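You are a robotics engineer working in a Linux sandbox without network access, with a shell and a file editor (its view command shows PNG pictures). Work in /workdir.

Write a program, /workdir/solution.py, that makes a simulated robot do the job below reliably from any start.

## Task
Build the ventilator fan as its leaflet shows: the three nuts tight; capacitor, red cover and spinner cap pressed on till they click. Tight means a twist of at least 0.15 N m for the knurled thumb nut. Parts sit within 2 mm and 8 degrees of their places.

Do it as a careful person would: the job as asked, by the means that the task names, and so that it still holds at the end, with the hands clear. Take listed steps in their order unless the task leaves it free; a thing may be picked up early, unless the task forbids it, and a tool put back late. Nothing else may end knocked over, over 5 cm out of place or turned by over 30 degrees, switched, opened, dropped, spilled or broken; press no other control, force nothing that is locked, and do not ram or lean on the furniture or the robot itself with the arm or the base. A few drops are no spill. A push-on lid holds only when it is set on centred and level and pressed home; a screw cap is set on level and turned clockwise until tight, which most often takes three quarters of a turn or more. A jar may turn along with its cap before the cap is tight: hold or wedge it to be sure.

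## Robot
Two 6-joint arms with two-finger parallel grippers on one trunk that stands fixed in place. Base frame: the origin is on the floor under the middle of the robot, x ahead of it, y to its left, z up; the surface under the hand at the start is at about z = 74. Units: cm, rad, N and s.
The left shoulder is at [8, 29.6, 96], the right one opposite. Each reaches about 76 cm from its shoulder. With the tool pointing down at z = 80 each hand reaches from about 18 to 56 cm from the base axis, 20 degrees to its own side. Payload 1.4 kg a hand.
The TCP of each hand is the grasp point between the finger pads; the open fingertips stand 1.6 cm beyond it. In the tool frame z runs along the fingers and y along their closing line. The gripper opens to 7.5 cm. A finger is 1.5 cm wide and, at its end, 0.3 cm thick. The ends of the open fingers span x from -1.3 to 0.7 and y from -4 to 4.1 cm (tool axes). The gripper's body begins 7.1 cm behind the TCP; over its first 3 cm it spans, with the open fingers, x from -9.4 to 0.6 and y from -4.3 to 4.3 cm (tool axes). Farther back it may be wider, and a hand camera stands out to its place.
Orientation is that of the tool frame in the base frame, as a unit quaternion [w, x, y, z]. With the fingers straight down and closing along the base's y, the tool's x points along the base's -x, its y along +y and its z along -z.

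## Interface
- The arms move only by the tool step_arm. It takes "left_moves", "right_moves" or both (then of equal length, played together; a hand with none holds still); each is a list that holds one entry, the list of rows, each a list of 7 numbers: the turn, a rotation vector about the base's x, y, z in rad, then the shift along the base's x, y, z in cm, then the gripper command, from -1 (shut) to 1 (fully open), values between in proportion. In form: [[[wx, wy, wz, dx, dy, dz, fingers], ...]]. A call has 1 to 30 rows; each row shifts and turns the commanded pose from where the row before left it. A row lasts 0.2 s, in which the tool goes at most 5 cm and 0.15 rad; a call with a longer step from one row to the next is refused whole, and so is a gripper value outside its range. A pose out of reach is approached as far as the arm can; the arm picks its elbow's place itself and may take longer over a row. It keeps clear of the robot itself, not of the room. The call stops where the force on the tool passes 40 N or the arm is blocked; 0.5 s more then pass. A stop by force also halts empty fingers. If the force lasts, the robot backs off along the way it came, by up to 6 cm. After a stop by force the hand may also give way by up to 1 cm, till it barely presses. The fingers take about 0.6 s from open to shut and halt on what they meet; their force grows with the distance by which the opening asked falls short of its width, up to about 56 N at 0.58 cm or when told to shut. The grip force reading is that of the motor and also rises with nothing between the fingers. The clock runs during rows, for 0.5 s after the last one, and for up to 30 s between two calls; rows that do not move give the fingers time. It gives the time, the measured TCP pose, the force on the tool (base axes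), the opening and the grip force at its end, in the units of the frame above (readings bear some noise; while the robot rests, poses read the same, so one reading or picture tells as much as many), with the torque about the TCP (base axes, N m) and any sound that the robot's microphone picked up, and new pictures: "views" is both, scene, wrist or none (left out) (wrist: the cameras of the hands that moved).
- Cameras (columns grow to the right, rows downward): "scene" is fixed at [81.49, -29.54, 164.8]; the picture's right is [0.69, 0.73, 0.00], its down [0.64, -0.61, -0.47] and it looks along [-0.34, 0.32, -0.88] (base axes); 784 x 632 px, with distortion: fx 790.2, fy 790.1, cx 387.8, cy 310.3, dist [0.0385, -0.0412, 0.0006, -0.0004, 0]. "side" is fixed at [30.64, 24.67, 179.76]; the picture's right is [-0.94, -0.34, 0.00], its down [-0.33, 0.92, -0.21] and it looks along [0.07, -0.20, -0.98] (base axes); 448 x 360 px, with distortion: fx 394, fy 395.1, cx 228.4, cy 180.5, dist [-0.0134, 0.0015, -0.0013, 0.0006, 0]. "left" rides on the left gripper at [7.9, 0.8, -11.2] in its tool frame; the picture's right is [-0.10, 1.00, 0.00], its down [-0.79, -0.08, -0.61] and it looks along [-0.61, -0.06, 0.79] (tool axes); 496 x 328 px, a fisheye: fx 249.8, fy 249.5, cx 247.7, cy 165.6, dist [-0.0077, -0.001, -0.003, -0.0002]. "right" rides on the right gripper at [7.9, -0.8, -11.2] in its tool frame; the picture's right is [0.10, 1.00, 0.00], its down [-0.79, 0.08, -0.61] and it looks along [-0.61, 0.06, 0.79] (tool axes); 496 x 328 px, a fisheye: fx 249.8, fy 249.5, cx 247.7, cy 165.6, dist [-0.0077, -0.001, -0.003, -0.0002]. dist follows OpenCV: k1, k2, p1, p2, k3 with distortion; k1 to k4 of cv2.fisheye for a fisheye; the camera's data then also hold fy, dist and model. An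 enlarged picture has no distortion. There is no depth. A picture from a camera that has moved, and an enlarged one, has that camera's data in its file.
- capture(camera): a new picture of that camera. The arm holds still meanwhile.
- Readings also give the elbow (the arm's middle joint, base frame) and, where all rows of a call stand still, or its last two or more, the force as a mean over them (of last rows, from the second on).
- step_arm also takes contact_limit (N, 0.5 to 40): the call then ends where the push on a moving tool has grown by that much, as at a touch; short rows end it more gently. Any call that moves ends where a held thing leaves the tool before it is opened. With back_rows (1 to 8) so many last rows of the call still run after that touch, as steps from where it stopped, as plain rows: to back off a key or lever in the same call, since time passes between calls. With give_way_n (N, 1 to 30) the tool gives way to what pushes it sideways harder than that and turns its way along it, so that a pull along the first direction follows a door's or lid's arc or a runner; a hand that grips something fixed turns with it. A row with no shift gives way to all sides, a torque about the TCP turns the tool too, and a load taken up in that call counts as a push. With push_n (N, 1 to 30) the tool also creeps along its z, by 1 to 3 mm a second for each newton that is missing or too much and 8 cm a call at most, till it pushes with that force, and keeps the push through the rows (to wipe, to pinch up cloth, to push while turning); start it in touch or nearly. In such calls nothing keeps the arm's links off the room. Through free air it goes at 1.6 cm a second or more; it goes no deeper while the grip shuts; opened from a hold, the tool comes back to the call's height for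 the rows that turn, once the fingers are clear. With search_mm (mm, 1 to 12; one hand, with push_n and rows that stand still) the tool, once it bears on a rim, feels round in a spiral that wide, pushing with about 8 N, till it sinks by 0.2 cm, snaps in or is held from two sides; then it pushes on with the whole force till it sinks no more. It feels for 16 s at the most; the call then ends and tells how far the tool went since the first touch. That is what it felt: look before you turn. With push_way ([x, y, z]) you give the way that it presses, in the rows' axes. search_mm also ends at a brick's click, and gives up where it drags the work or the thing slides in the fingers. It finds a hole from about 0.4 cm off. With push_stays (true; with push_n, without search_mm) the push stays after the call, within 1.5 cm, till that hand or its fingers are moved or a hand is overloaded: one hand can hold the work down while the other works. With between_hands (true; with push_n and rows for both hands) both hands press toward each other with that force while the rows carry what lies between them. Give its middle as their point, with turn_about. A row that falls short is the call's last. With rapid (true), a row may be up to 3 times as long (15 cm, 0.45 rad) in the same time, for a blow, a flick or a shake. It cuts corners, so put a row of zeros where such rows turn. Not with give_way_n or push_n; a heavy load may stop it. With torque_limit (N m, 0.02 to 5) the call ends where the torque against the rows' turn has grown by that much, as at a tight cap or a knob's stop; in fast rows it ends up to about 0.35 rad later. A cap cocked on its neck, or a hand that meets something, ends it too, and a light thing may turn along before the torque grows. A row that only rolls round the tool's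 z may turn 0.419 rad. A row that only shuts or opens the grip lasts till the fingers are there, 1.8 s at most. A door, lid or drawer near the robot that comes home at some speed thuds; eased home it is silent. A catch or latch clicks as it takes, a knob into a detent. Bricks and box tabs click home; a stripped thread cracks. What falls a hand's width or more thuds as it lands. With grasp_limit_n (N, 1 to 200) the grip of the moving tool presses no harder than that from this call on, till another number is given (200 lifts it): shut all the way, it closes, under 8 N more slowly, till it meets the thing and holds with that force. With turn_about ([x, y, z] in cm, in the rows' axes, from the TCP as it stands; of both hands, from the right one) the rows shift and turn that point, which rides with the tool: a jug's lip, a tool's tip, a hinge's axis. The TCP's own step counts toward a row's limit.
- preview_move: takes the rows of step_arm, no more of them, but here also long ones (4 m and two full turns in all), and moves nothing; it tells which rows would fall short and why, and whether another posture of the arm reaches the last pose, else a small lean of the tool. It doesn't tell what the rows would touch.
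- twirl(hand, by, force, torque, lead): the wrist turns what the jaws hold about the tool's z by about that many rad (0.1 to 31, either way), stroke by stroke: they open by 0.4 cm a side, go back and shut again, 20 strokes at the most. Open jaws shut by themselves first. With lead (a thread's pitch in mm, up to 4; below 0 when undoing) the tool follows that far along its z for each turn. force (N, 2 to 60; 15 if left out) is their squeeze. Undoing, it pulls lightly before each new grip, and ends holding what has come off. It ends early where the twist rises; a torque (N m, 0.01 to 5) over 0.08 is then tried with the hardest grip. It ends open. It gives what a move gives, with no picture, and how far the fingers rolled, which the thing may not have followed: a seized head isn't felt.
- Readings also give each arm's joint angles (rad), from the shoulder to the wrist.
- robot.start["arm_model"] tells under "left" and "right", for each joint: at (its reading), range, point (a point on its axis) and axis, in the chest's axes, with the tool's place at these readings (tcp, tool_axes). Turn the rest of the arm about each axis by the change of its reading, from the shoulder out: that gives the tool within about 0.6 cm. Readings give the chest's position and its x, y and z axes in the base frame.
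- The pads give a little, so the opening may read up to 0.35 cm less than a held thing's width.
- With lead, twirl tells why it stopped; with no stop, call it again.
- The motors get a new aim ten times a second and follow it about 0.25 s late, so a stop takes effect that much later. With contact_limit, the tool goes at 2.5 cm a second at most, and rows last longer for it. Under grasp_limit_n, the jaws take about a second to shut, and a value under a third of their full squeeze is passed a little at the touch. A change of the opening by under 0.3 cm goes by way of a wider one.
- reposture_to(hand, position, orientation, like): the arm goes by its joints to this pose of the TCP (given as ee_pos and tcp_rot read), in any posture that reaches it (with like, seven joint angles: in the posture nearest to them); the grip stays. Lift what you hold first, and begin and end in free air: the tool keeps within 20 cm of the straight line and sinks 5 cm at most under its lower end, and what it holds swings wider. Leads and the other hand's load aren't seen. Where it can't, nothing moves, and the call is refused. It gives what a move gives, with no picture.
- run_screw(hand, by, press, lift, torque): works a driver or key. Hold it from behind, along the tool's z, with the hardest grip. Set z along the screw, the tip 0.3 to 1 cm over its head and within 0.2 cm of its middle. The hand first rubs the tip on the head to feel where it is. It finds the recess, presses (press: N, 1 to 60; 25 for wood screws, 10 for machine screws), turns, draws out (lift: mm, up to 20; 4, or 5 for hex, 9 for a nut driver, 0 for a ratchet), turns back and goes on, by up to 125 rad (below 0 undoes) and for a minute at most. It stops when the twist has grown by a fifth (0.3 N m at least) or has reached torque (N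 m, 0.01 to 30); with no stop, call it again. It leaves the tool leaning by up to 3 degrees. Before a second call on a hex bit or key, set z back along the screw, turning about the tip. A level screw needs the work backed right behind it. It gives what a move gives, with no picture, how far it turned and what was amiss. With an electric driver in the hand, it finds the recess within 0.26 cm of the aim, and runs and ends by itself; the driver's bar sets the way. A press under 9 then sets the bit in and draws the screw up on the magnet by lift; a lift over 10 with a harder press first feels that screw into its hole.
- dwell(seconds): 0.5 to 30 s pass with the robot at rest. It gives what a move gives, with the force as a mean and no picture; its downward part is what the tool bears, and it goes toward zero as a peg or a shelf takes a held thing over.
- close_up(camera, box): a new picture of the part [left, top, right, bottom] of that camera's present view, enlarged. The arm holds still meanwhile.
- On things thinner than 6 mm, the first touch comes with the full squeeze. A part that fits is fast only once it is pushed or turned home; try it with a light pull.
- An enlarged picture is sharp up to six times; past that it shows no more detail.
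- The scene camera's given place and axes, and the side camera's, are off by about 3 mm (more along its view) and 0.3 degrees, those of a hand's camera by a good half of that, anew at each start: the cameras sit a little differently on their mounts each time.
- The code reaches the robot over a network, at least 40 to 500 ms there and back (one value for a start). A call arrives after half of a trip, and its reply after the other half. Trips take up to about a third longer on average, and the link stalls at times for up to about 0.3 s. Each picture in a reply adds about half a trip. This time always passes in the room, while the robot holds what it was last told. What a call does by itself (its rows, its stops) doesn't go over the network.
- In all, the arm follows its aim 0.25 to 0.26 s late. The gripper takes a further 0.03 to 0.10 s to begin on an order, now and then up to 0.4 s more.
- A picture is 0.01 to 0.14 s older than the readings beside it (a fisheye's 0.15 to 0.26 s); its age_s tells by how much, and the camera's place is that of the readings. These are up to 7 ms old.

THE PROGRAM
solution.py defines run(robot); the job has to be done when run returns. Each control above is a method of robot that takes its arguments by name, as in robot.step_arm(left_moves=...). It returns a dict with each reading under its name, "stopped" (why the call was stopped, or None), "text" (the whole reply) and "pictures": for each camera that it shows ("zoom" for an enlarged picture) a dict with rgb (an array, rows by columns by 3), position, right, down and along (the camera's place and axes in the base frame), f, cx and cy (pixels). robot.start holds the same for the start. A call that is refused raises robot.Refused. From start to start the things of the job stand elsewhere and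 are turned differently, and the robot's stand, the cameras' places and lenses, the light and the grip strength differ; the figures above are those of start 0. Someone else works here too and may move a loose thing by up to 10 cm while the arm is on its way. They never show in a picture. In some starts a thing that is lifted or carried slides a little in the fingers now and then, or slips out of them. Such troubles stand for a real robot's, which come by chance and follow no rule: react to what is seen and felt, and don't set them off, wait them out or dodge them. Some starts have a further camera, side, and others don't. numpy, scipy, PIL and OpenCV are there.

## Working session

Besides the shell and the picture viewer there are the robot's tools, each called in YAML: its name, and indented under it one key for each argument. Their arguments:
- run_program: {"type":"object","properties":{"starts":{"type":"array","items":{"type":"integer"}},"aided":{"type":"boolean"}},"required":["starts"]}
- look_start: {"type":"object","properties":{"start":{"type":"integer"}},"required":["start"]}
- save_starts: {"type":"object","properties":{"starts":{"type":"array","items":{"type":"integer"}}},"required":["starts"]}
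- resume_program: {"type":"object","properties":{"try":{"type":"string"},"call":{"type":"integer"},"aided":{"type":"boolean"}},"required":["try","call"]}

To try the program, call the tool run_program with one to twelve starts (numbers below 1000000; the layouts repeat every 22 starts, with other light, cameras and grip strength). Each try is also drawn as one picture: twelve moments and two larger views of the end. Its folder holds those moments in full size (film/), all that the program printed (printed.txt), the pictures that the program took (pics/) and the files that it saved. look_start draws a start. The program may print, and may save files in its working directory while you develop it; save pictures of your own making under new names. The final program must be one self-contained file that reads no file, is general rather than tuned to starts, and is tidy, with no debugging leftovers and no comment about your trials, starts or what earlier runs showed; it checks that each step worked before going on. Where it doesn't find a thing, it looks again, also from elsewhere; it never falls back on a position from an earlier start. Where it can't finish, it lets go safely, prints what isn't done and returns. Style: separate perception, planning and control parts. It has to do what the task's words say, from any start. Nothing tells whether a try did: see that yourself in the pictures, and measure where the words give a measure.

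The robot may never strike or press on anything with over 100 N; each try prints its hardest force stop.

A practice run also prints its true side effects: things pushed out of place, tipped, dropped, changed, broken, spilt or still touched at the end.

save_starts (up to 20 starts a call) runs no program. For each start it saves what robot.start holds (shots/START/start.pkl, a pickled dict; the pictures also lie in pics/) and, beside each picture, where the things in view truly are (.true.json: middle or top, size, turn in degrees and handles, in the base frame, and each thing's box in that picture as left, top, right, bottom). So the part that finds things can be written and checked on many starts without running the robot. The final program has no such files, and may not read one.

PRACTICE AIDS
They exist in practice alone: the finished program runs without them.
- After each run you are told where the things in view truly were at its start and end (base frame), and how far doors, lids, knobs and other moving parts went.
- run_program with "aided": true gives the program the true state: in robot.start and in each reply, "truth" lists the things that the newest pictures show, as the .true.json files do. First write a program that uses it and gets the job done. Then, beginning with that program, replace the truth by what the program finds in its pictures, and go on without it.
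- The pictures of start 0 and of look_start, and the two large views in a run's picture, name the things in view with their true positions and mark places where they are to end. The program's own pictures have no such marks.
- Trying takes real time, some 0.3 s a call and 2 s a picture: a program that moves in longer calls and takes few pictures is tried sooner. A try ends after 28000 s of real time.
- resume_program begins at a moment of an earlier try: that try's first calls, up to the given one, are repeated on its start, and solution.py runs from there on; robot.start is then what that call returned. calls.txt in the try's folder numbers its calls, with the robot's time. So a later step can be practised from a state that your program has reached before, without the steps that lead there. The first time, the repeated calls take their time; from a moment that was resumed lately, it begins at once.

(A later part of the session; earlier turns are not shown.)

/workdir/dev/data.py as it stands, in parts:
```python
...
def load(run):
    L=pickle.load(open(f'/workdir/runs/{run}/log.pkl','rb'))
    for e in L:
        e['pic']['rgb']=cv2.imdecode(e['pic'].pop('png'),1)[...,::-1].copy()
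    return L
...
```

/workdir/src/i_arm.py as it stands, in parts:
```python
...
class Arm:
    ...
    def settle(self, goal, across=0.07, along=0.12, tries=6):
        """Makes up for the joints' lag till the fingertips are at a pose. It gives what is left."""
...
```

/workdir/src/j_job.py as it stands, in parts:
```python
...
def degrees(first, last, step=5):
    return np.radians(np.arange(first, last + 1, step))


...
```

run_program:
  starts: [0,22,44,66,1,6,7,11,14,15,18,19]
  aided: true

```text
start 0: the program ran to its end; ended at 407 s after 234 calls; force stops 0; side effects: none; picture: runs/011_start0/film.png
truly, at the start (base frame, cm): ventilator frame middle [48.7, 5.4, 77.3], turned -85.0 degrees; long distance tube middle [44.1, 23.8, 77.2], turned 116.0 degrees; long distance tube middle [36.3, 39.3, 76.0], turned 39.0 degrees; long distance tube middle [53.5, 38.4, 76.0], turned -97.0 degrees; red-sealed bearing middle [26.8, 1.8, 74.4], turned -151.0 degrees; red-sealed bearing middle [43.9, 40.8, 74.4], turned -86.0 degrees; small wound stator middle [38.9, -34.7, 75.9], turned -81.0 degrees; cage rotor middle [67.2, 35.0, 79.0], turned 93.0 degrees; nylon spacer middle [37.4, 10.4, 74.5], turned -52.0 degrees; three-eared end shield middle [53.1, -19.2, 75.4], turned -81.0 degrees; shaft collar middle [35.9, 16.8, 74.4], turned -13.0 degrees; fan propeller middle [64.9, 3.5, 75.1], turned -87.0 degrees; porcelain fuse carrier middle [38.4, -10.8, 75.0], turned 134.0 degrees; knurled thumb nut middle [55.5, 19.2, 75.9], turned -164.0 degrees; knurled thumb nut middle [49.4, 36.1, 74.7], turned -12.0 degrees; knurled thumb nut middle [69.1, 20.6, 74.7], turned 33.0 degrees
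truly, at the end (base frame, cm): ventilator frame middle [36.4, 0.0, 77.3], turned -90.0 degrees; long distance tube middle [38.8, -4.2, 77.4], turned 50.0 degrees; long distance tube middle [31.6, 0.0, 77.4], turned 10.0 degrees; long distance tube middle [38.7, 4.1, 77.4], turned -40.0 degrees; red-sealed bearing middle [26.8, 1.8, 74.4], turned -151.0 degrees; red-sealed bearing middle [43.9, 40.8, 74.4], turned -86.0 degrees; small wound stator middle [38.9, -34.7, 75.9], turned -81.0 degrees; cage rotor middle [67.2, 35.0, 79.0], turned 93.0 degrees; nylon spacer middle [35.8, 9.7, 74.5], turned -50.0 degrees; three-eared end shield middle [36.9, -1.0, 79.6], turned 29.0 degrees; shaft collar middle [35.9, 16.8, 74.4], turned -13.0 degrees; fan propeller middle [64.9, 3.5, 75.1], turned -87.0 degrees; porcelain fuse carrier middle [38.4, -10.8, 75.0], turned 134.0 degrees; knurled thumb nut middle [55.5, 19.2, 75.9], turned -164.0 degrees; knurled thumb nut middle [31.6, 0.0, 80.9], turned -75.0 degrees; knurled thumb nut middle [69.1, 20.6, 74.7], turned 33.0 degrees
the left arm cannot reach that far

start 22: the program ran to its end; ended at 467 s after 293 calls; force stops 0; side effects: none; picture: runs/011_start22/film.png
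truly, at the start (base frame, cm): ventilator frame middle [48.7, 5.4, 77.3], turned -85.0 degrees; long distance tube middle [44.1, 23.8, 77.2], turned 116.0 degrees; long distance tube middle [36.3, 39.3, 76.0], turned 39.0 degrees; long distance tube middle [53.5, 38.4, 76.0], turned -97.0 degrees; red-sealed bearing middle [26.8, 1.8, 74.4], turned -151.0 degrees; red-sealed bearing middle [43.9, 40.8, 74.4], turned -86.0 degrees; small wound stator middle [38.9, -34.7, 75.9], turned -81.0 degrees; cage rotor middle [67.2, 35.0, 79.0], turned 93.0 degrees; nylon spacer middle [37.4, 10.4, 74.5], turned -52.0 degrees; three-eared end shield middle [53.1, -19.2, 75.4], turned -81.0 degrees; shaft collar middle [35.9, 16.8, 74.4], turned -13.0 degrees; fan propeller middle [64.9, 3.5, 75.1], turned -87.0 degrees; porcelain fuse carrier middle [38.4, -10.8, 75.0], turned 134.0 degrees; knurled thumb nut middle [55.5, 19.2, 75.9], turned -164.0 degrees; knurled thumb nut middle [49.4, 36.1, 74.7], turned -12.0 degrees; knurled thumb nut middle [69.1, 20.6, 74.7], turned 33.0 degrees
truly, at the end (base frame, cm): ventilator frame middle [36.1, 0.1, 77.3], turned -90.0 degrees; long distance tube middle [38.6, -4.0, 77.4], turned 60.0 degrees; long distance tube middle [31.3, 0.1, 77.4], turned 9.0 degrees; long distance tube middle [38.6, 4.3, 77.4], turned 180.0 degrees; red-sealed bearing middle [26.8, 1.8, 74.4], turned -151.0 degrees; red-sealed bearing middle [43.9, 40.8, 74.4], turned -86.0 degrees; small wound stator middle [38.9, -34.7, 75.9], turned -81.0 degrees; cage rotor middle [67.2, 35.0, 79.0], turned 93.0 degrees; nylon spacer middle [28.0, 9.5, 74.5], turned -100.0 degrees; three-eared end shield middle [35.1, 0.1, 79.6], turned -90.0 degrees; shaft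 collar middle [35.9, 16.8, 74.4], turned -13.0 degrees; fan propeller middle [64.9, 3.5, 75.1], turned -87.0 degrees; porcelain fuse carrier middle [38.4, -10.8, 75.0], turned 134.0 degrees; knurled thumb nut middle [32.6, -2.5, 75.6], turned -87.0 degrees; knurled thumb nut middle [38.5, -4.1, 80.9], turned -28.0 degrees; knurled thumb nut middle [69.1, 20.6, 74.7], turned 33.0 degrees
the left arm cannot reach that far

start 44: the program ran to its end; ended at 1327 s after 769 calls; force stops 0; side effects: none; picture: runs/011_start44/film.png
truly, at the start (base frame, cm): ventilator frame middle [48.7, 5.4, 77.3], turned -85.0 degrees; long distance tube middle [44.1, 23.8, 77.2], turned 116.0 degrees; long distance tube middle [36.3, 39.3, 76.0], turned 39.0 degrees; long distance tube middle [53.5, 38.4, 76.0], turned -97.0 degrees; red-sealed bearing middle [26.8, 1.8, 74.4], turned -151.0 degrees; red-sealed bearing middle [43.9, 40.8, 74.4], turned -86.0 degrees; small wound stator middle [38.9, -34.7, 75.9], turned -81.0 degrees; cage rotor middle [67.2, 35.0, 79.0], turned 93.0 degrees; nylon spacer middle [37.4, 10.4, 74.5], turned -52.0 degrees; three-eared end shield middle [53.1, -19.2, 75.4], turned -81.0 degrees; shaft collar middle [35.9, 16.8, 74.4], turned -13.0 degrees; fan propeller middle [64.9, 3.5, 75.1], turned -87.0 degrees; porcelain fuse carrier middle [38.4, -10.8, 75.0], turned 134.0 degrees; knurled thumb nut middle [55.5, 19.2, 75.9], turned -164.0 degrees; knurled thumb nut middle [49.4, 36.1, 74.7], turned -12.0 degrees; knurled thumb nut middle [69.1, 20.6, 74.7], turned 33.0 degrees
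truly, at the end (base frame, cm): ventilator frame middle [36.5, 0.0, 77.3], turned -90.0 degrees; long distance tube middle [38.9, -4.1, 77.4], turned 49.0 degrees; long distance tube middle [31.7, 0.1, 77.4], turned 0.0 degrees; long distance tube middle [38.9, 4.2, 77.4], turned -30.0 degrees; red-sealed bearing middle [26.8, 1.8, 74.4], turned -151.0 degrees; red-sealed bearing middle [43.9, 40.8, 74.4], turned -86.0 degrees; small wound stator middle [38.9, -34.7, 75.9], turned -81.0 degrees; cage rotor middle [67.2, 35.0, 79.0], turned 93.0 degrees; nylon spacer middle [35.1, 9.8, 74.5], turned -99.0 degrees; three-eared end shield middle [35.4, 0.1, 79.6], turned -91.0 degrees; shaft collar middle [35.9, 16.8, 74.4], turned -13.0 degrees; fan propeller middle [64.9, 3.5, 75.1], turned -87.0 degrees; porcelain fuse carrier middle [38.4, -10.8, 75.0], turned 134.0 degrees; knurled thumb nut middle [40.6, -5.2, 75.4], turned 180.0 degrees; knurled thumb nut middle [30.2, -0.8, 75.6], turned -14.0 degrees; knurled thumb nut middle [39.0, 4.2, 80.5], turned 43.0 degrees

start 66: the program ran to its end; ended at 710 s after 469 calls; force stops 0; side effects: vf nut2 is still touched; picture: runs/011_start66/film.png
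truly, at the start (base frame, cm): ventilator frame middle [48.7, 5.4, 77.3], turned -85.0 degrees; long distance tube middle [44.1, 23.8, 77.2], turned 116.0 degrees; long distance tube middle [36.3, 39.3, 76.0], turned 39.0 degrees; long distance tube middle [53.5, 38.4, 76.0], turned -97.0 degrees; red-sealed bearing middle [26.8, 1.8, 74.4], turned -151.0 degrees; red-sealed bearing middle [43.9, 40.8, 74.4], turned -86.0 degrees; small wound stator middle [38.9, -34.7, 75.9], turned -81.0 degrees; cage rotor middle [67.2, 35.0, 79.0], turned 93.0 degrees; nylon spacer middle [37.4, 10.4, 74.5], turned -52.0 degrees; three-eared end shield middle [53.1, -19.2, 75.4], turned -81.0 degrees; shaft collar middle [35.9, 16.8, 74.4], turned -13.0 degrees; fan propeller middle [64.9, 3.5, 75.1], turned -87.0 degrees; porcelain fuse carrier middle [38.4, -10.8, 75.0], turned 134.0 degrees; knurled thumb nut middle [55.5, 19.2, 75.9], turned -164.0 degrees; knurled thumb nut middle [49.4, 36.1, 74.7], turned -12.0 degrees; knurled thumb nut middle [69.1, 20.6, 74.7], turned 33.0 degrees
truly, at the end (base frame, cm): ventilator frame middle [35.8, -0.5, 77.3], turned -93.0 degrees; long distance tube middle [38.0, -4.8, 77.4], turned 56.0 degrees; long distance tube middle [31.0, -0.3, 77.4], turned 6.0 degrees; long distance tube middle [38.5, 3.5, 77.4], turned 176.0 degrees; red-sealed bearing middle [26.8, 1.8, 74.4], turned -151.0 degrees; red-sealed bearing middle [43.9, 40.8, 74.4], turned -86.0 degrees; small wound stator middle [38.9, -34.7, 75.9], turned -81.0 degrees; cage rotor middle [67.2, 35.0, 79.0], turned 93.0 degrees; nylon spacer middle [34.1, 9.8, 74.5], turned -65.0 degrees; three-eared end shield middle [36.3, -1.5, 79.6], turned 26.0 degrees; shaft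 collar middle [35.9, 16.8, 74.4], turned -13.0 degrees; fan propeller middle [64.9, 3.5, 75.1], turned -87.0 degrees; porcelain fuse carrier middle [38.4, -10.8, 75.0], turned 134.0 degrees; knurled thumb nut middle [38.0, -4.8, 80.5], turned 3.0 degrees; knurled thumb nut middle [31.0, -0.2, 80.5], turned 153.0 degrees; knurled thumb nut middle [21.3, 30.3, 103.8], turned 43.0 degrees
no free spot

start 1: the program ran to its end; ended at 506 s after 342 calls; force stops 0; side effects: none; picture: runs/011_start1/film.png
truly, at the start (base frame, cm): ventilator frame middle [47.8, -17.6, 77.3], turned 90.0 degrees; long distance tube middle [55.6, 15.2, 77.2], turned 163.0 degrees; long distance tube middle [45.7, 0.5, 76.0], turned 123.0 degrees; long distance tube middle [59.2, 15.4, 77.2], turned -178.0 degrees; red-sealed bearing middle [69.3, 10.7, 74.4], turned 154.0 degrees; red-sealed bearing middle [47.1, 26.6, 75.2], turned 16.0 degrees; small wound stator middle [44.2, -33.2, 75.9], turned -91.0 degrees; cage rotor middle [39.2, 28.0, 79.0], turned -114.0 degrees; nylon spacer middle [43.5, -6.3, 74.5], turned 64.0 degrees; three-eared end shield middle [57.9, -37.3, 75.4], turned 147.0 degrees; shaft collar middle [49.6, 0.8, 74.4], turned -39.0 degrees; fan propeller middle [63.5, -0.3, 75.1], turned -90.0 degrees; porcelain fuse carrier middle [36.5, 15.8, 75.0], turned -173.0 degrees; knurled thumb nut middle [51.7, -3.5, 74.7], turned -175.0 degrees; knurled thumb nut middle [54.2, 4.6, 74.7], turned 139.0 degrees; knurled thumb nut middle [34.9, 2.7, 74.7], turned 112.0 degrees
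truly, at the end (base frame, cm): ventilator frame middle [47.8, -17.6, 77.3], turned 90.0 degrees; long distance tube middle [55.6, 15.2, 77.2], turned 163.0 degrees; long distance tube middle [45.7, 0.5, 76.0], turned 123.0 degrees; long distance tube middle [59.2, 15.4, 77.2], turned -178.0 degrees; red-sealed bearing middle [69.3, 10.7, 74.4], turned 154.0 degrees; red-sealed bearing middle [47.1, 26.6, 75.2], turned 16.0 degrees; small wound stator middle [44.2, -33.2, 75.9], turned -91.0 degrees; cage rotor middle [39.2, 28.0, 79.0], turned -114.0 degrees; nylon spacer middle [43.5, -6.3, 74.5], turned 64.0 degrees; three-eared end shield middle [57.9, -37.3, 75.4], turned 147.0 degrees; shaft collar middle [49.6, 0.8, 74.4], turned -39.0 degrees; fan propeller middle [63.5, -0.3, 75.1], turned -90.0 degrees; porcelain fuse carrier middle [36.5, 15.8, 75.0], turned -173.0 degrees; knurled thumb nut middle [51.7, -3.5, 74.7], turned -175.0 degrees; knurled thumb nut middle [54.2, 4.6, 74.7], turned 139.0 degrees; knurled thumb nut middle [34.9, 2.7, 74.7], turned 112.0 degrees

start 6: the program ran to its end; ended at 455 s after 346 calls; force stops 0; side effects: none; picture: runs/011_start6/film.png
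truly, at the start (base frame, cm): ventilator frame middle [31.7, -7.0, 77.3], turned -130.0 degrees; long distance tube middle [64.6, 13.9, 77.2], turned -126.0 degrees; long distance tube middle [47.4, 26.2, 76.0], turned 78.0 degrees; long distance tube middle [54.3, -18.0, 76.0], turned 17.0 degrees; red-sealed bearing middle [63.9, 3.3, 74.4], turned -34.0 degrees; red-sealed bearing middle [47.3, 3.5, 74.4], turned 38.0 degrees; small wound stator middle [31.9, -28.1, 75.9], turned 64.0 degrees; cage rotor middle [64.7, 24.9, 79.0], turned -153.0 degrees; nylon spacer middle [31.2, 21.6, 74.5], turned -169.0 degrees; three-eared end shield middle [49.7, -32.1, 75.4], turned 91.0 degrees; shaft collar middle [51.9, 3.8, 74.4], turned 135.0 degrees; fan propeller middle [57.9, -7.1, 75.1], turned 171.0 degrees; porcelain fuse carrier middle [50.4, 29.7, 75.0], turned 156.0 degrees; knurled thumb nut middle [61.1, 30.3, 74.7], turned 20.0 degrees; knurled thumb nut middle [56.6, 26.6, 74.7], turned 154.0 degrees; knurled thumb nut middle [38.6, 29.6, 74.7], turned -112.0 degrees
truly, at the end (base frame, cm): ventilator frame middle [31.7, -7.0, 77.3], turned -130.0 degrees; long distance tube middle [64.6, 13.9, 77.2], turned -126.0 degrees; long distance tube middle [47.4, 26.2, 76.0], turned 78.0 degrees; long distance tube middle [54.3, -18.0, 76.0], turned 17.0 degrees; red-sealed bearing middle [63.9, 3.3, 74.4], turned -34.0 degrees; red-sealed bearing middle [47.3, 3.5, 74.4], turned 38.0 degrees; small wound stator middle [31.9, -28.1, 75.9], turned 64.0 degrees; cage rotor middle [64.7, 24.9, 79.0], turned -153.0 degrees; nylon spacer middle [31.2, 21.6, 74.5], turned -169.0 degrees; three-eared end shield middle [49.7, -32.1, 75.4], turned 91.0 degrees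; shaft collar middle [51.9, 3.8, 74.4], turned 135.0 degrees; fan propeller middle [57.9, -7.1, 75.1], turned 171.0 degrees; porcelain fuse carrier middle [50.4, 29.7, 75.0], turned 156.0 degrees; knurled thumb nut middle [61.1, 30.3, 74.7], turned 20.0 degrees; knurled thumb nut middle [56.6, 26.6, 74.7], turned 154.0 degrees; knurled thumb nut middle [38.6, 29.6, 74.7], turned -112.0 degrees

start 7: the program ran to its end; ended at 509 s after 347 calls; force stops 0; side effects: none; picture: runs/011_start7/film.png
truly, at the start (base frame, cm): ventilator frame middle [46.6, -11.6, 77.3], turned -6.0 degrees; long distance tube middle [39.7, 20.1, 77.2], turned -162.0 degrees; long distance tube middle [45.0, 4.2, 76.0], turned -82.0 degrees; long distance tube middle [57.4, 14.2, 77.2], turned 31.0 degrees; red-sealed bearing middle [33.5, -1.7, 74.4], turned 68.0 degrees; red-sealed bearing middle [50.9, 28.5, 74.4], turned -105.0 degrees; small wound stator middle [46.9, -42.9, 75.9], turned 108.0 degrees; cage rotor middle [36.3, 12.5, 79.0], turned -23.0 degrees; nylon spacer middle [34.8, 21.4, 74.5], turned 129.0 degrees; three-eared end shield middle [63.0, -32.2, 75.4], turned 145.0 degrees; shaft collar middle [57.1, 26.0, 74.4], turned -22.0 degrees; fan propeller middle [64.2, -0.7, 75.1], turned 94.0 degrees; porcelain fuse carrier middle [65.6, 22.0, 76.2], turned -174.0 degrees; knurled thumb nut middle [33.0, -10.3, 74.7], turned 133.0 degrees; knurled thumb nut middle [45.9, 28.3, 74.7], turned 114.0 degrees; knurled thumb nut middle [68.1, 18.5, 74.7], turned 41.0 degrees
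truly, at the end (base frame, cm): ventilator frame middle [46.6, -11.6, 77.3], turned -6.0 degrees; long distance tube middle [39.7, 20.1, 77.2], turned -162.0 degrees; long distance tube middle [45.0, 4.2, 76.0], turned -82.0 degrees; long distance tube middle [57.4, 14.2, 77.2], turned 31.0 degrees; red-sealed bearing middle [33.5, -1.7, 74.4], turned 68.0 degrees; red-sealed bearing middle [50.9, 28.5, 74.4], turned -105.0 degrees; small wound stator middle [46.9, -42.9, 75.9], turned 108.0 degrees; cage rotor middle [36.3, 12.5, 79.0], turned -23.0 degrees; nylon spacer middle [34.8, 21.4, 74.5], turned 129.0 degrees; three-eared end shield middle [63.0, -32.2, 75.4], turned 145.0 degrees; shaft collar middle [57.1, 26.0, 74.4], turned -22.0 degrees; fan propeller middle [64.2, -0.7, 75.1], turned 94.0 degrees; porcelain fuse carrier middle [65.6, 22.0, 76.2], turned -174.0 degrees; knurled thumb nut middle [33.0, -10.3, 74.7], turned 133.0 degrees; knurled thumb nut middle [45.9, 28.3, 74.7], turned 114.0 degrees; knurled thumb nut middle [68.1, 18.5, 74.7], turned 41.0 degrees

start 11: the program ran to its end; ended at 482 s after 344 calls; force stops 0; side effects: none; picture: runs/011_start11/film.png
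truly, at the start (base frame, cm): ventilator frame middle [49.3, -8.0, 77.3], turned -90.0 degrees; long distance tube middle [65.5, 18.2, 77.2], turned -106.0 degrees; long distance tube middle [53.0, 6.0, 76.0], turned -170.0 degrees; long distance tube middle [46.3, 30.6, 76.0], turned 157.0 degrees; red-sealed bearing middle [50.7, 21.4, 75.6], turned 28.0 degrees; red-sealed bearing middle [33.9, -6.1, 74.4], turned 67.0 degrees; small wound stator middle [35.7, -22.2, 75.9], turned 146.0 degrees; cage rotor middle [32.1, 12.2, 79.0], turned 90.0 degrees; nylon spacer middle [32.4, 8.0, 74.5], turned 99.0 degrees; three-eared end shield middle [54.5, -35.3, 75.4], turned 145.0 degrees; shaft collar middle [41.3, 3.4, 74.4], turned -33.0 degrees; fan propeller middle [65.3, -5.0, 75.1], turned -89.0 degrees; porcelain fuse carrier middle [68.3, 10.0, 74.6], turned 81.0 degrees; knurled thumb nut middle [64.9, 4.0, 74.7], turned -153.0 degrees; knurled thumb nut middle [34.5, 26.7, 74.7], turned -1.0 degrees; knurled thumb nut middle [60.4, 27.2, 74.7], turned 52.0 degrees
truly, at the end (base frame, cm): ventilator frame middle [49.3, -8.0, 77.3], turned -90.0 degrees; long distance tube middle [65.5, 18.2, 77.2], turned -106.0 degrees; long distance tube middle [53.0, 6.0, 76.0], turned -170.0 degrees; long distance tube middle [46.3, 30.6, 76.0], turned 157.0 degrees; red-sealed bearing middle [50.7, 21.4, 75.6], turned 28.0 degrees; red-sealed bearing middle [33.9, -6.1, 74.4], turned 67.0 degrees; small wound stator middle [35.7, -22.2, 75.9], turned 146.0 degrees; cage rotor middle [32.1, 12.2, 79.0], turned 90.0 degrees; nylon spacer middle [32.4, 8.0, 74.5], turned 99.0 degrees; three-eared end shield middle [54.5, -35.3, 75.4], turned 145.0 degrees; shaft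 collar middle [41.3, 3.4, 74.4], turned -33.0 degrees; fan propeller middle [65.3, -5.0, 75.1], turned -89.0 degrees; porcelain fuse carrier middle [68.3, 10.0, 74.6], turned 81.0 degrees; knurled thumb nut middle [64.9, 4.0, 74.7], turned -153.0 degrees; knurled thumb nut middle [34.5, 26.7, 74.7], turned -1.0 degrees; knurled thumb nut middle [60.4, 27.2, 74.7], turned 52.0 degrees

start 14: the program ran to its end; ended at 508 s after 348 calls; force stops 0; side effects: none; picture: runs/011_start14/film.png
truly, at the start (base frame, cm): ventilator frame middle [34.7, -4.1, 77.3], turned 96.0 degrees; long distance tube middle [47.8, 10.4, 77.2], turned 144.0 degrees; long distance tube middle [46.1, 26.0, 76.0], turned 180.0 degrees; long distance tube middle [69.8, 11.2, 76.0], turned 139.0 degrees; red-sealed bearing middle [77.0, 12.1, 74.4], turned 70.0 degrees; red-sealed bearing middle [58.9, 9.0, 75.6], turned 132.0 degrees; small wound stator middle [55.3, -23.0, 75.9], turned -168.0 degrees; cage rotor middle [40.1, 25.4, 79.0], turned 83.0 degrees; nylon spacer middle [53.6, -13.5, 74.5], turned 9.0 degrees; three-eared end shield middle [42.3, -34.9, 75.4], turned -75.0 degrees; shaft collar middle [50.0, 27.9, 74.4], turned 115.0 degrees; fan propeller middle [60.7, -3.0, 75.1], turned -15.0 degrees; porcelain fuse carrier middle [69.9, 16.2, 75.0], turned 137.0 degrees; knurled thumb nut middle [35.3, 20.2, 74.7], turned 24.0 degrees; knurled thumb nut middle [63.6, 18.8, 75.9], turned 47.0 degrees; knurled thumb nut middle [62.9, 24.9, 74.7], turned -60.0 degrees
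truly, at the end (base frame, cm): ventilator frame middle [34.7, -4.1, 77.3], turned 96.0 degrees; long distance tube middle [47.8, 10.4, 77.2], turned 144.0 degrees; long distance tube middle [46.1, 26.0, 76.0], turned 180.0 degrees; long distance tube middle [69.8, 11.2, 76.0], turned 139.0 degrees; red-sealed bearing middle [77.0, 12.1, 74.4], turned 70.0 degrees; red-sealed bearing middle [58.9, 9.0, 75.6], turned 132.0 degrees; small wound stator middle [55.3, -23.0, 75.9], turned -168.0 degrees; cage rotor middle [40.1, 25.4, 79.0], turned 83.0 degrees; nylon spacer middle [53.6, -13.5, 74.5], turned 9.0 degrees; three-eared end shield middle [42.3, -34.9, 75.4], turned -75.0 degrees; shaft collar middle [50.0, 27.9, 74.4], turned 115.0 degrees; fan propeller middle [60.7, -3.0, 75.1], turned -15.0 degrees; porcelain fuse carrier middle [69.9, 16.2, 75.0], turned 137.0 degrees; knurled thumb nut middle [35.3, 20.2, 74.7], turned 24.0 degrees; knurled thumb nut middle [63.6, 18.8, 75.9], turned 47.0 degrees; knurled thumb nut middle [62.9, 24.9, 74.7], turned -60.0 degrees

start 15: the program ran to its end; ended at 493 s after 348 calls; force stops 0; side effects: none; picture: runs/011_start15/film.png
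truly, at the start (base frame, cm): ventilator frame middle [49.3, -8.0, 77.3], turned -90.0 degrees; long distance tube middle [45.1, 20.2, 77.2], turned -14.0 degrees; long distance tube middle [61.2, 23.5, 77.2], turned -98.0 degrees; long distance tube middle [42.0, 4.1, 76.0], turned -84.0 degrees; red-sealed bearing middle [45.6, 6.0, 74.4], turned 51.0 degrees; red-sealed bearing middle [52.5, 4.2, 74.4], turned 77.0 degrees; small wound stator middle [34.5, -18.0, 75.9], turned 120.0 degrees; cage rotor middle [35.3, 7.6, 79.0], turned 105.0 degrees; nylon spacer middle [28.0, 11.7, 74.5], turned -45.0 degrees; three-eared end shield middle [62.3, -23.9, 75.4], turned -100.0 degrees; shaft collar middle [56.9, 30.0, 74.4], turned 2.0 degrees; fan propeller middle [64.6, -3.2, 75.1], turned -91.0 degrees; porcelain fuse carrier middle [55.0, 25.3, 74.6], turned -76.0 degrees; knurled thumb nut middle [69.4, 21.6, 74.7], turned 163.0 degrees; knurled thumb nut middle [51.5, 14.6, 75.9], turned 111.0 degrees; knurled thumb nut middle [34.2, -6.9, 74.7], turned -142.0 degrees
truly, at the end (base frame, cm): ventilator frame middle [49.3, -8.0, 77.3], turned -90.0 degrees; long distance tube middle [45.1, 20.2, 77.2], turned -14.0 degrees; long distance tube middle [61.2, 23.5, 77.2], turned -98.0 degrees; long distance tube middle [42.0, 4.1, 76.0], turned -84.0 degrees; red-sealed bearing middle [45.6, 6.0, 74.4], turned 51.0 degrees; red-sealed bearing middle [52.5, 4.2, 74.4], turned 77.0 degrees; small wound stator middle [34.5, -18.0, 75.9], turned 120.0 degrees; cage rotor middle [35.3, 7.6, 79.0], turned 105.0 degrees; nylon spacer middle [28.0, 11.7, 74.5], turned -45.0 degrees; three-eared end shield middle [62.3, -23.9, 75.4], turned -100.0 degrees; shaft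 collar middle [56.9, 30.0, 74.4], turned 2.0 degrees; fan propeller middle [64.6, -3.2, 75.1], turned -91.0 degrees; porcelain fuse carrier middle [55.0, 25.3, 74.6], turned -76.0 degrees; knurled thumb nut middle [69.4, 21.6, 74.7], turned 163.0 degrees; knurled thumb nut middle [51.5, 14.6, 75.9], turned 111.0 degrees; knurled thumb nut middle [34.2, -6.9, 74.7], turned -142.0 degrees

start 18: the program ran to its end; ended at 490 s after 347 calls; force stops 0; side effects: none; picture: runs/011_start18/film.png
truly, at the start (base frame, cm): ventilator frame middle [47.6, -4.0, 77.3], turned -8.0 degrees; long distance tube middle [56.9, 5.2, 74.6], turned -2.0 degrees; long distance tube middle [64.2, -14.0, 76.0], turned -106.0 degrees; long distance tube middle [40.9, 26.5, 74.6], turned 180.0 degrees; red-sealed bearing middle [34.0, 6.8, 74.4], turned -166.0 degrees; red-sealed bearing middle [24.6, 4.8, 74.4], turned 157.0 degrees; small wound stator middle [33.6, -34.9, 75.9], turned -103.0 degrees; cage rotor middle [50.0, 28.3, 79.0], turned 99.0 degrees; nylon spacer middle [49.1, -16.5, 74.5], turned -121.0 degrees; three-eared end shield middle [51.7, -29.1, 75.4], turned 129.0 degrees; shaft collar middle [64.5, 19.9, 75.6], turned -2.0 degrees; fan propeller middle [65.3, -5.3, 75.1], turned -90.0 degrees; porcelain fuse carrier middle [42.1, 21.2, 76.2], turned 40.0 degrees; knurled thumb nut middle [60.7, 27.1, 74.7], turned 62.0 degrees; knurled thumb nut middle [52.3, 12.0, 75.9], turned 102.0 degrees; knurled thumb nut middle [53.7, 17.7, 75.9], turned 112.0 degrees
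truly, at the end (base frame, cm): ventilator frame middle [47.6, -4.0, 77.3], turned -8.0 degrees; long distance tube middle [56.9, 5.2, 74.6], turned -2.0 degrees; long distance tube middle [64.2, -14.0, 76.0], turned -106.0 degrees; long distance tube middle [40.9, 26.5, 74.6], turned 180.0 degrees; red-sealed bearing middle [34.0, 6.8, 74.4], turned -166.0 degrees; red-sealed bearing middle [24.6, 4.8, 74.4], turned 157.0 degrees; small wound stator middle [33.6, -34.9, 75.9], turned -103.0 degrees; cage rotor middle [50.0, 28.3, 79.0], turned 99.0 degrees; nylon spacer middle [49.1, -16.5, 74.5], turned -121.0 degrees; three-eared end shield middle [51.7, -29.1, 75.4], turned 129.0 degrees; shaft collar middle [64.5, 19.9, 75.6], turned -2.0 degrees; fan propeller middle [65.3, -5.3, 75.1], turned -90.0 degrees; porcelain fuse carrier middle [42.1, 21.2, 76.2], turned 40.0 degrees; knurled thumb nut middle [60.7, 27.1, 74.7], turned 62.0 degrees; knurled thumb nut middle [52.3, 12.0, 75.9], turned 102.0 degrees; knurled thumb nut middle [53.7, 17.7, 75.9], turned 112.0 degrees

start 19: the program crashed; ended at 348 s after 266 calls; force stops 0; side effects: none; picture: runs/011_start19/film.png
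truly, at the start (base frame, cm): ventilator frame middle [49.3, -8.0, 77.3], turned -90.0 degrees; long distance tube middle [37.7, 3.2, 76.0], turned 121.0 degrees; long distance tube middle [64.5, 17.5, 77.2], turned -94.0 degrees; long distance tube middle [51.0, 7.9, 77.2], turned -12.0 degrees; red-sealed bearing middle [33.1, 8.9, 74.4], turned 24.0 degrees; red-sealed bearing middle [54.3, 4.1, 74.4], turned 92.0 degrees; small wound stator middle [47.3, -25.5, 75.9], turned 103.0 degrees; cage rotor middle [69.0, 16.9, 79.0], turned 109.0 degrees; nylon spacer middle [39.4, 8.6, 75.7], turned 131.0 degrees; three-eared end shield middle [63.1, -28.9, 75.4], turned -162.0 degrees; shaft collar middle [44.6, 26.3, 74.4], turned 21.0 degrees; fan propeller middle [65.0, -5.1, 75.1], turned -86.0 degrees; porcelain fuse carrier middle [69.2, 9.3, 74.6], turned -82.0 degrees; knurled thumb nut middle [37.6, -13.6, 74.7], turned -57.0 degrees; knurled thumb nut middle [43.8, 4.1, 74.7], turned 6.0 degrees; knurled thumb nut middle [35.4, 23.2, 74.7], turned -15.0 degrees
truly, at the end (base frame, cm): ventilator frame middle [49.3, -8.0, 77.3], turned -90.0 degrees; long distance tube middle [37.7, 3.2, 76.0], turned 121.0 degrees; long distance tube middle [64.5, 17.5, 77.2], turned -94.0 degrees; long distance tube middle [51.0, 7.9, 77.2], turned -12.0 degrees; red-sealed bearing middle [33.1, 8.9, 74.4], turned 24.0 degrees; red-sealed bearing middle [54.3, 4.1, 74.4], turned 92.0 degrees; small wound stator middle [47.3, -25.5, 75.9], turned 103.0 degrees; cage rotor middle [69.0, 16.9, 79.0], turned 109.0 degrees; nylon spacer middle [39.4, 8.6, 75.7], turned 131.0 degrees; three-eared end shield middle [63.1, -28.9, 75.4], turned -162.0 degrees; shaft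 collar middle [44.6, 26.3, 74.4], turned 21.0 degrees; fan propeller middle [65.0, -5.1, 75.1], turned -86.0 degrees; porcelain fuse carrier middle [69.2, 9.3, 74.6], turned -82.0 degrees; knurled thumb nut middle [37.6, -13.6, 74.7], turned -57.0 degrees; knurled thumb nut middle [43.8, 4.1, 74.7], turned 6.0 degrees; knurled thumb nut middle [35.4, 23.2, 74.7], turned -15.0 degrees
Traceback (most recent call last):
  File "solution.py", line 1793, in run
    def run(robot): (nut_run if START%22==0 else survey_run)(robot)
                    ~~~~~~~~~~~~~~~~~~~~~~~~~~~~~~~~~~~~~~~~^^^^^^^
  File "solution.py", line 1731, in survey_run
    job.travel(arm,shifted(goal,(1.6 if S==0 else 2.4)*EZ));n0=_n[0]
    ~~~~~~~~~~^^^^^^^^^^^^^^^^^^^^^^^^^^^^^^^^^^^^^^^^^^^^^
  File "solution.py", line 1303, in travel
    raise Setback(f"the {arm.side} arm cannot reach that far")
<run_path>.Setback: the right arm cannot reach that far
```

```bash
cd /workdir; export OPENBLAS_NUM_THREADS=1
f(){ awk -v a=$2 -v b=$3 '$1>=a && $1<=b' runs/$1/trace.txt | cut -c1-330 | sed 's/step:[a-z ]*\[[^]]*\]//;s/height_over . \[[^]]*\]/h/' | grep -v "fit frame\|TRUE ventilator" ; }; sed -n '/set_in L step:nut/,$p' runs/011_start0/trace.txt | cut -c1-420 | sed 's/step:[a-z ]*\[[^]]*\]//;s/height_over . \[[^]]*\]/h/' | grep -v "fit frame" | head -60
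python - <<'E'
import pickle,glob,numpy as np
np.set_printoptions(precision=3,suppress=True,linewidth=200)
R=[r for f in glob.glob('/workdir/runs/011_*/settle.pkl') for r in pickle.load(open(f,'rb'))]
for S in range(5):
    rs=[r for r in R if r['S']==S];E=np.array([r['E'] for r in rs]);lat=np.hypot(E[...,0],E[...,1])
    print(S,len(rs),'calls %.1f'%np.mean([r['calls'] for r in rs]),'rms',np.sqrt((lat**2).mean(0)),'p90',np.percentile(lat,90,axis=0)[-3:],'z',E[:,-1,2].std().round(3),'rot',np.degrees(np.sqrt((E[:,-1,3:]**2).mean(0))))
    print('    by place',[np.sqrt((lat[[r['at']==a for r in rs],-2:]**2).mean()).round(3) for a in ((30,0),(35,-3),(27,12))])
E
```

```text
199 280 set_in L step:nut
199 280  choose_place L step:nut -> [ 0.   -4.8   5.77] 0.00
201 287  line_up L  0.93 [0. 0. 0.]
202 287   fit nut s0.36 sh0.74 d [ 0.01  0.04 -0.05] [-0. -0.  0.] chi0
209 293   settle [31.37 -0.42 83.16] 0.07 0.15 5 -> [-0.01 -0.03  0.02 -0.   -0.   -0.  ]
209 293 span 2.9670597283903604
209 293  h -> 1.21
210 295  h -> 0.61
210 295 lower L  0.68 [0. 0. 0.] -> True
211 295 fit nut s0.35 sh0.82 d [ 0.02  0.01 -0.02] [ 0.1 -0.1  0. ] chi0
211 295 h -> 0.60
212 302 !! twirl None fingers rolled: 0.995 strokes: 1
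212 302 q [0.78 0.59 1.67 0.84 1.58 1.5 ] [0.82 0.71 1.48 0.92 1.57 0.56] w 3.35 moved [-0.18  0.34 -0.28  0.02  0.03 -0.99] F [-2.0, 1.1, -0.2]
212 302 h -> 0.31
214 302 fit nut s0.37 sh1.00 d [ 0.    0.01 -0.24] [-0.  -0.5 -0. ] chi1
214 302 TRUE nut [31.6, 0.0, 81.0] [80.3, 81.7] -106.0 tilt 0
214 302 TRUE frame [36.4, 0.0, 77.3] [74.0, 80.6] -90.0 tilt 0
214 302 nut height 0.34456152806548346
220 310 settle [31.29 -0.39 82.3 ] 0.08 0.10 4 -> [-0.07 -0.02  0.04 -0.    0.   -0.  ]
221 319 !! twirl None fingers rolled: 2.496 strokes: 2
221 319 q [0.78 0.59 1.69 0.83 1.58 1.5 ] [ 0.96  0.69  1.52  0.91  1.57 -0.81] w 3.41 moved [ 0.42  0.43  0.1   0.06  0.05 -2.49] F [0.8, -2.5, -0.7]
221 319 h -> 0.40
223 319 fit nut s0.36 sh1.00 d [ 0.04 -0.02  0.08] [0.6 1.5 0. ] chi2
223 319 TRUE nut [31.6, 0.0, 81.0] [80.3, 81.7] 112.0 tilt 0
223 319 TRUE frame [36.4, 0.0, 77.3] [74.0, 80.6] -90.0 tilt 0
223 319 nut height 0.3755868794859225
229 330 settle [31.47 -0.37 82.37] 0.08 0.10 4 -> [ 0.08 -0.07  0.11 -0.   -0.   -0.  ]
230 398 !! twirl None fingers rolled: 3.351 strokes: 4
230 398 q [0.78 0.59 1.69 0.84 1.58 1.5 ] [ 0.99  0.53  1.85  0.72  1.59 -2.05] w 7.45 moved [ 0.11 -0.01 -0.99 -0.09 -0.05  2.52] F [-1.5, 0.5, 0.1]
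230 398 h -> -0.74
232 398 fit nut s0.29 sh1.00 d [-0.01 -0.01  0.02] [ 0.  -0.4 -0. ] chi0
232 398 TRUE nut [31.6, 0.0, 80.9] [80.2, 81.6] -75.0 tilt 0
232 398 TRUE frame [36.4, 0.0, 77.3] [74.0, 80.6] -90.0 tilt 0
232 398 nut height 0.3884899651342977
0 46 calls 6.5 rms [0.059 0.116 0.126] p90 [0.068 0.169 0.214] z 0.111 rot [0.215 0.211 0.171]
    by place [np.float64(0.115), np.float64(0.108), np.float64(0.14)]
1 46 calls 7.0 rms [0.108 0.094 0.085 0.085 0.074 0.081 0.092] p90 [0.119 0.12  0.131] z 0.057 rot [0.174 0.184 0.15 ]
    by place [np.float64(0.099), np.float64(0.089), np.float64(0.068)]
2 46 calls 7.0 rms [0.112 0.121 0.109 0.105 0.113 0.104 0.123] p90 [0.168 0.153 0.188] z 0.095 rot [0.2   0.233 0.236]
    by place [np.float64(0.096), np.float64(0.152), np.float64(0.083)]
3 47 calls 7.0 rms [0.123 0.093 0.097 0.087 0.099 0.092 0.092] p90 [0.136 0.124 0.141] z 0.083 rot [0.139 0.167 0.13 ]
    by place [np.float64(0.088), np.float64(0.103), np.float64(0.082)]
4 46 calls 7.0 rms [0.124 0.094 0.092 0.079 0.079 0.07  0.081] p90 [0.119 0.114 0.12 ] z 0.065 rot [0.151 0.156 0.161]
    by place [np.float64(0.074), np.float64(0.076), np.float64(0.078)]
```

```bash
cd /workdir; wc -l src/* dev/*; ls runs | tail -30
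```

```text
    106 src/a_geometry.py
    201 src/b_solids.py
     86 src/c_robot.py
    156 src/d_parts.py
    187 src/e_fitting.py
    129 src/f_calibration.py
    257 src/h_planning.py
    151 src/i_arm.py
    298 src/j_job.py
    137 dev/D.pkl
      0 dev/__pycache__
     53 dev/bundle.py
   1605 dev/calib.pkl
      8 dev/calls.py
     17 dev/data.py
     56 dev/exp.py
     96 dev/exp2.py
     35 dev/kin.py
     20 dev/lib.py
     59 dev/meas.py
     70 dev/trace.py
     43 dev/util.py
   3770 total
005_start2
005_start3
005_start4
006_start0
007_start0
007_start2
007_start22
008_start0
008_start22
009_start0
009_start22
009_start44
009_start66
010_start0
010_start22
010_start44
010_start66
010_start88
011_start0
011_start1
011_start11
011_start14
011_start15
011_start18
011_start19
011_start22
011_start44
011_start6
011_start66
011_start7wc: dev/__pycache__: Is a directory
```

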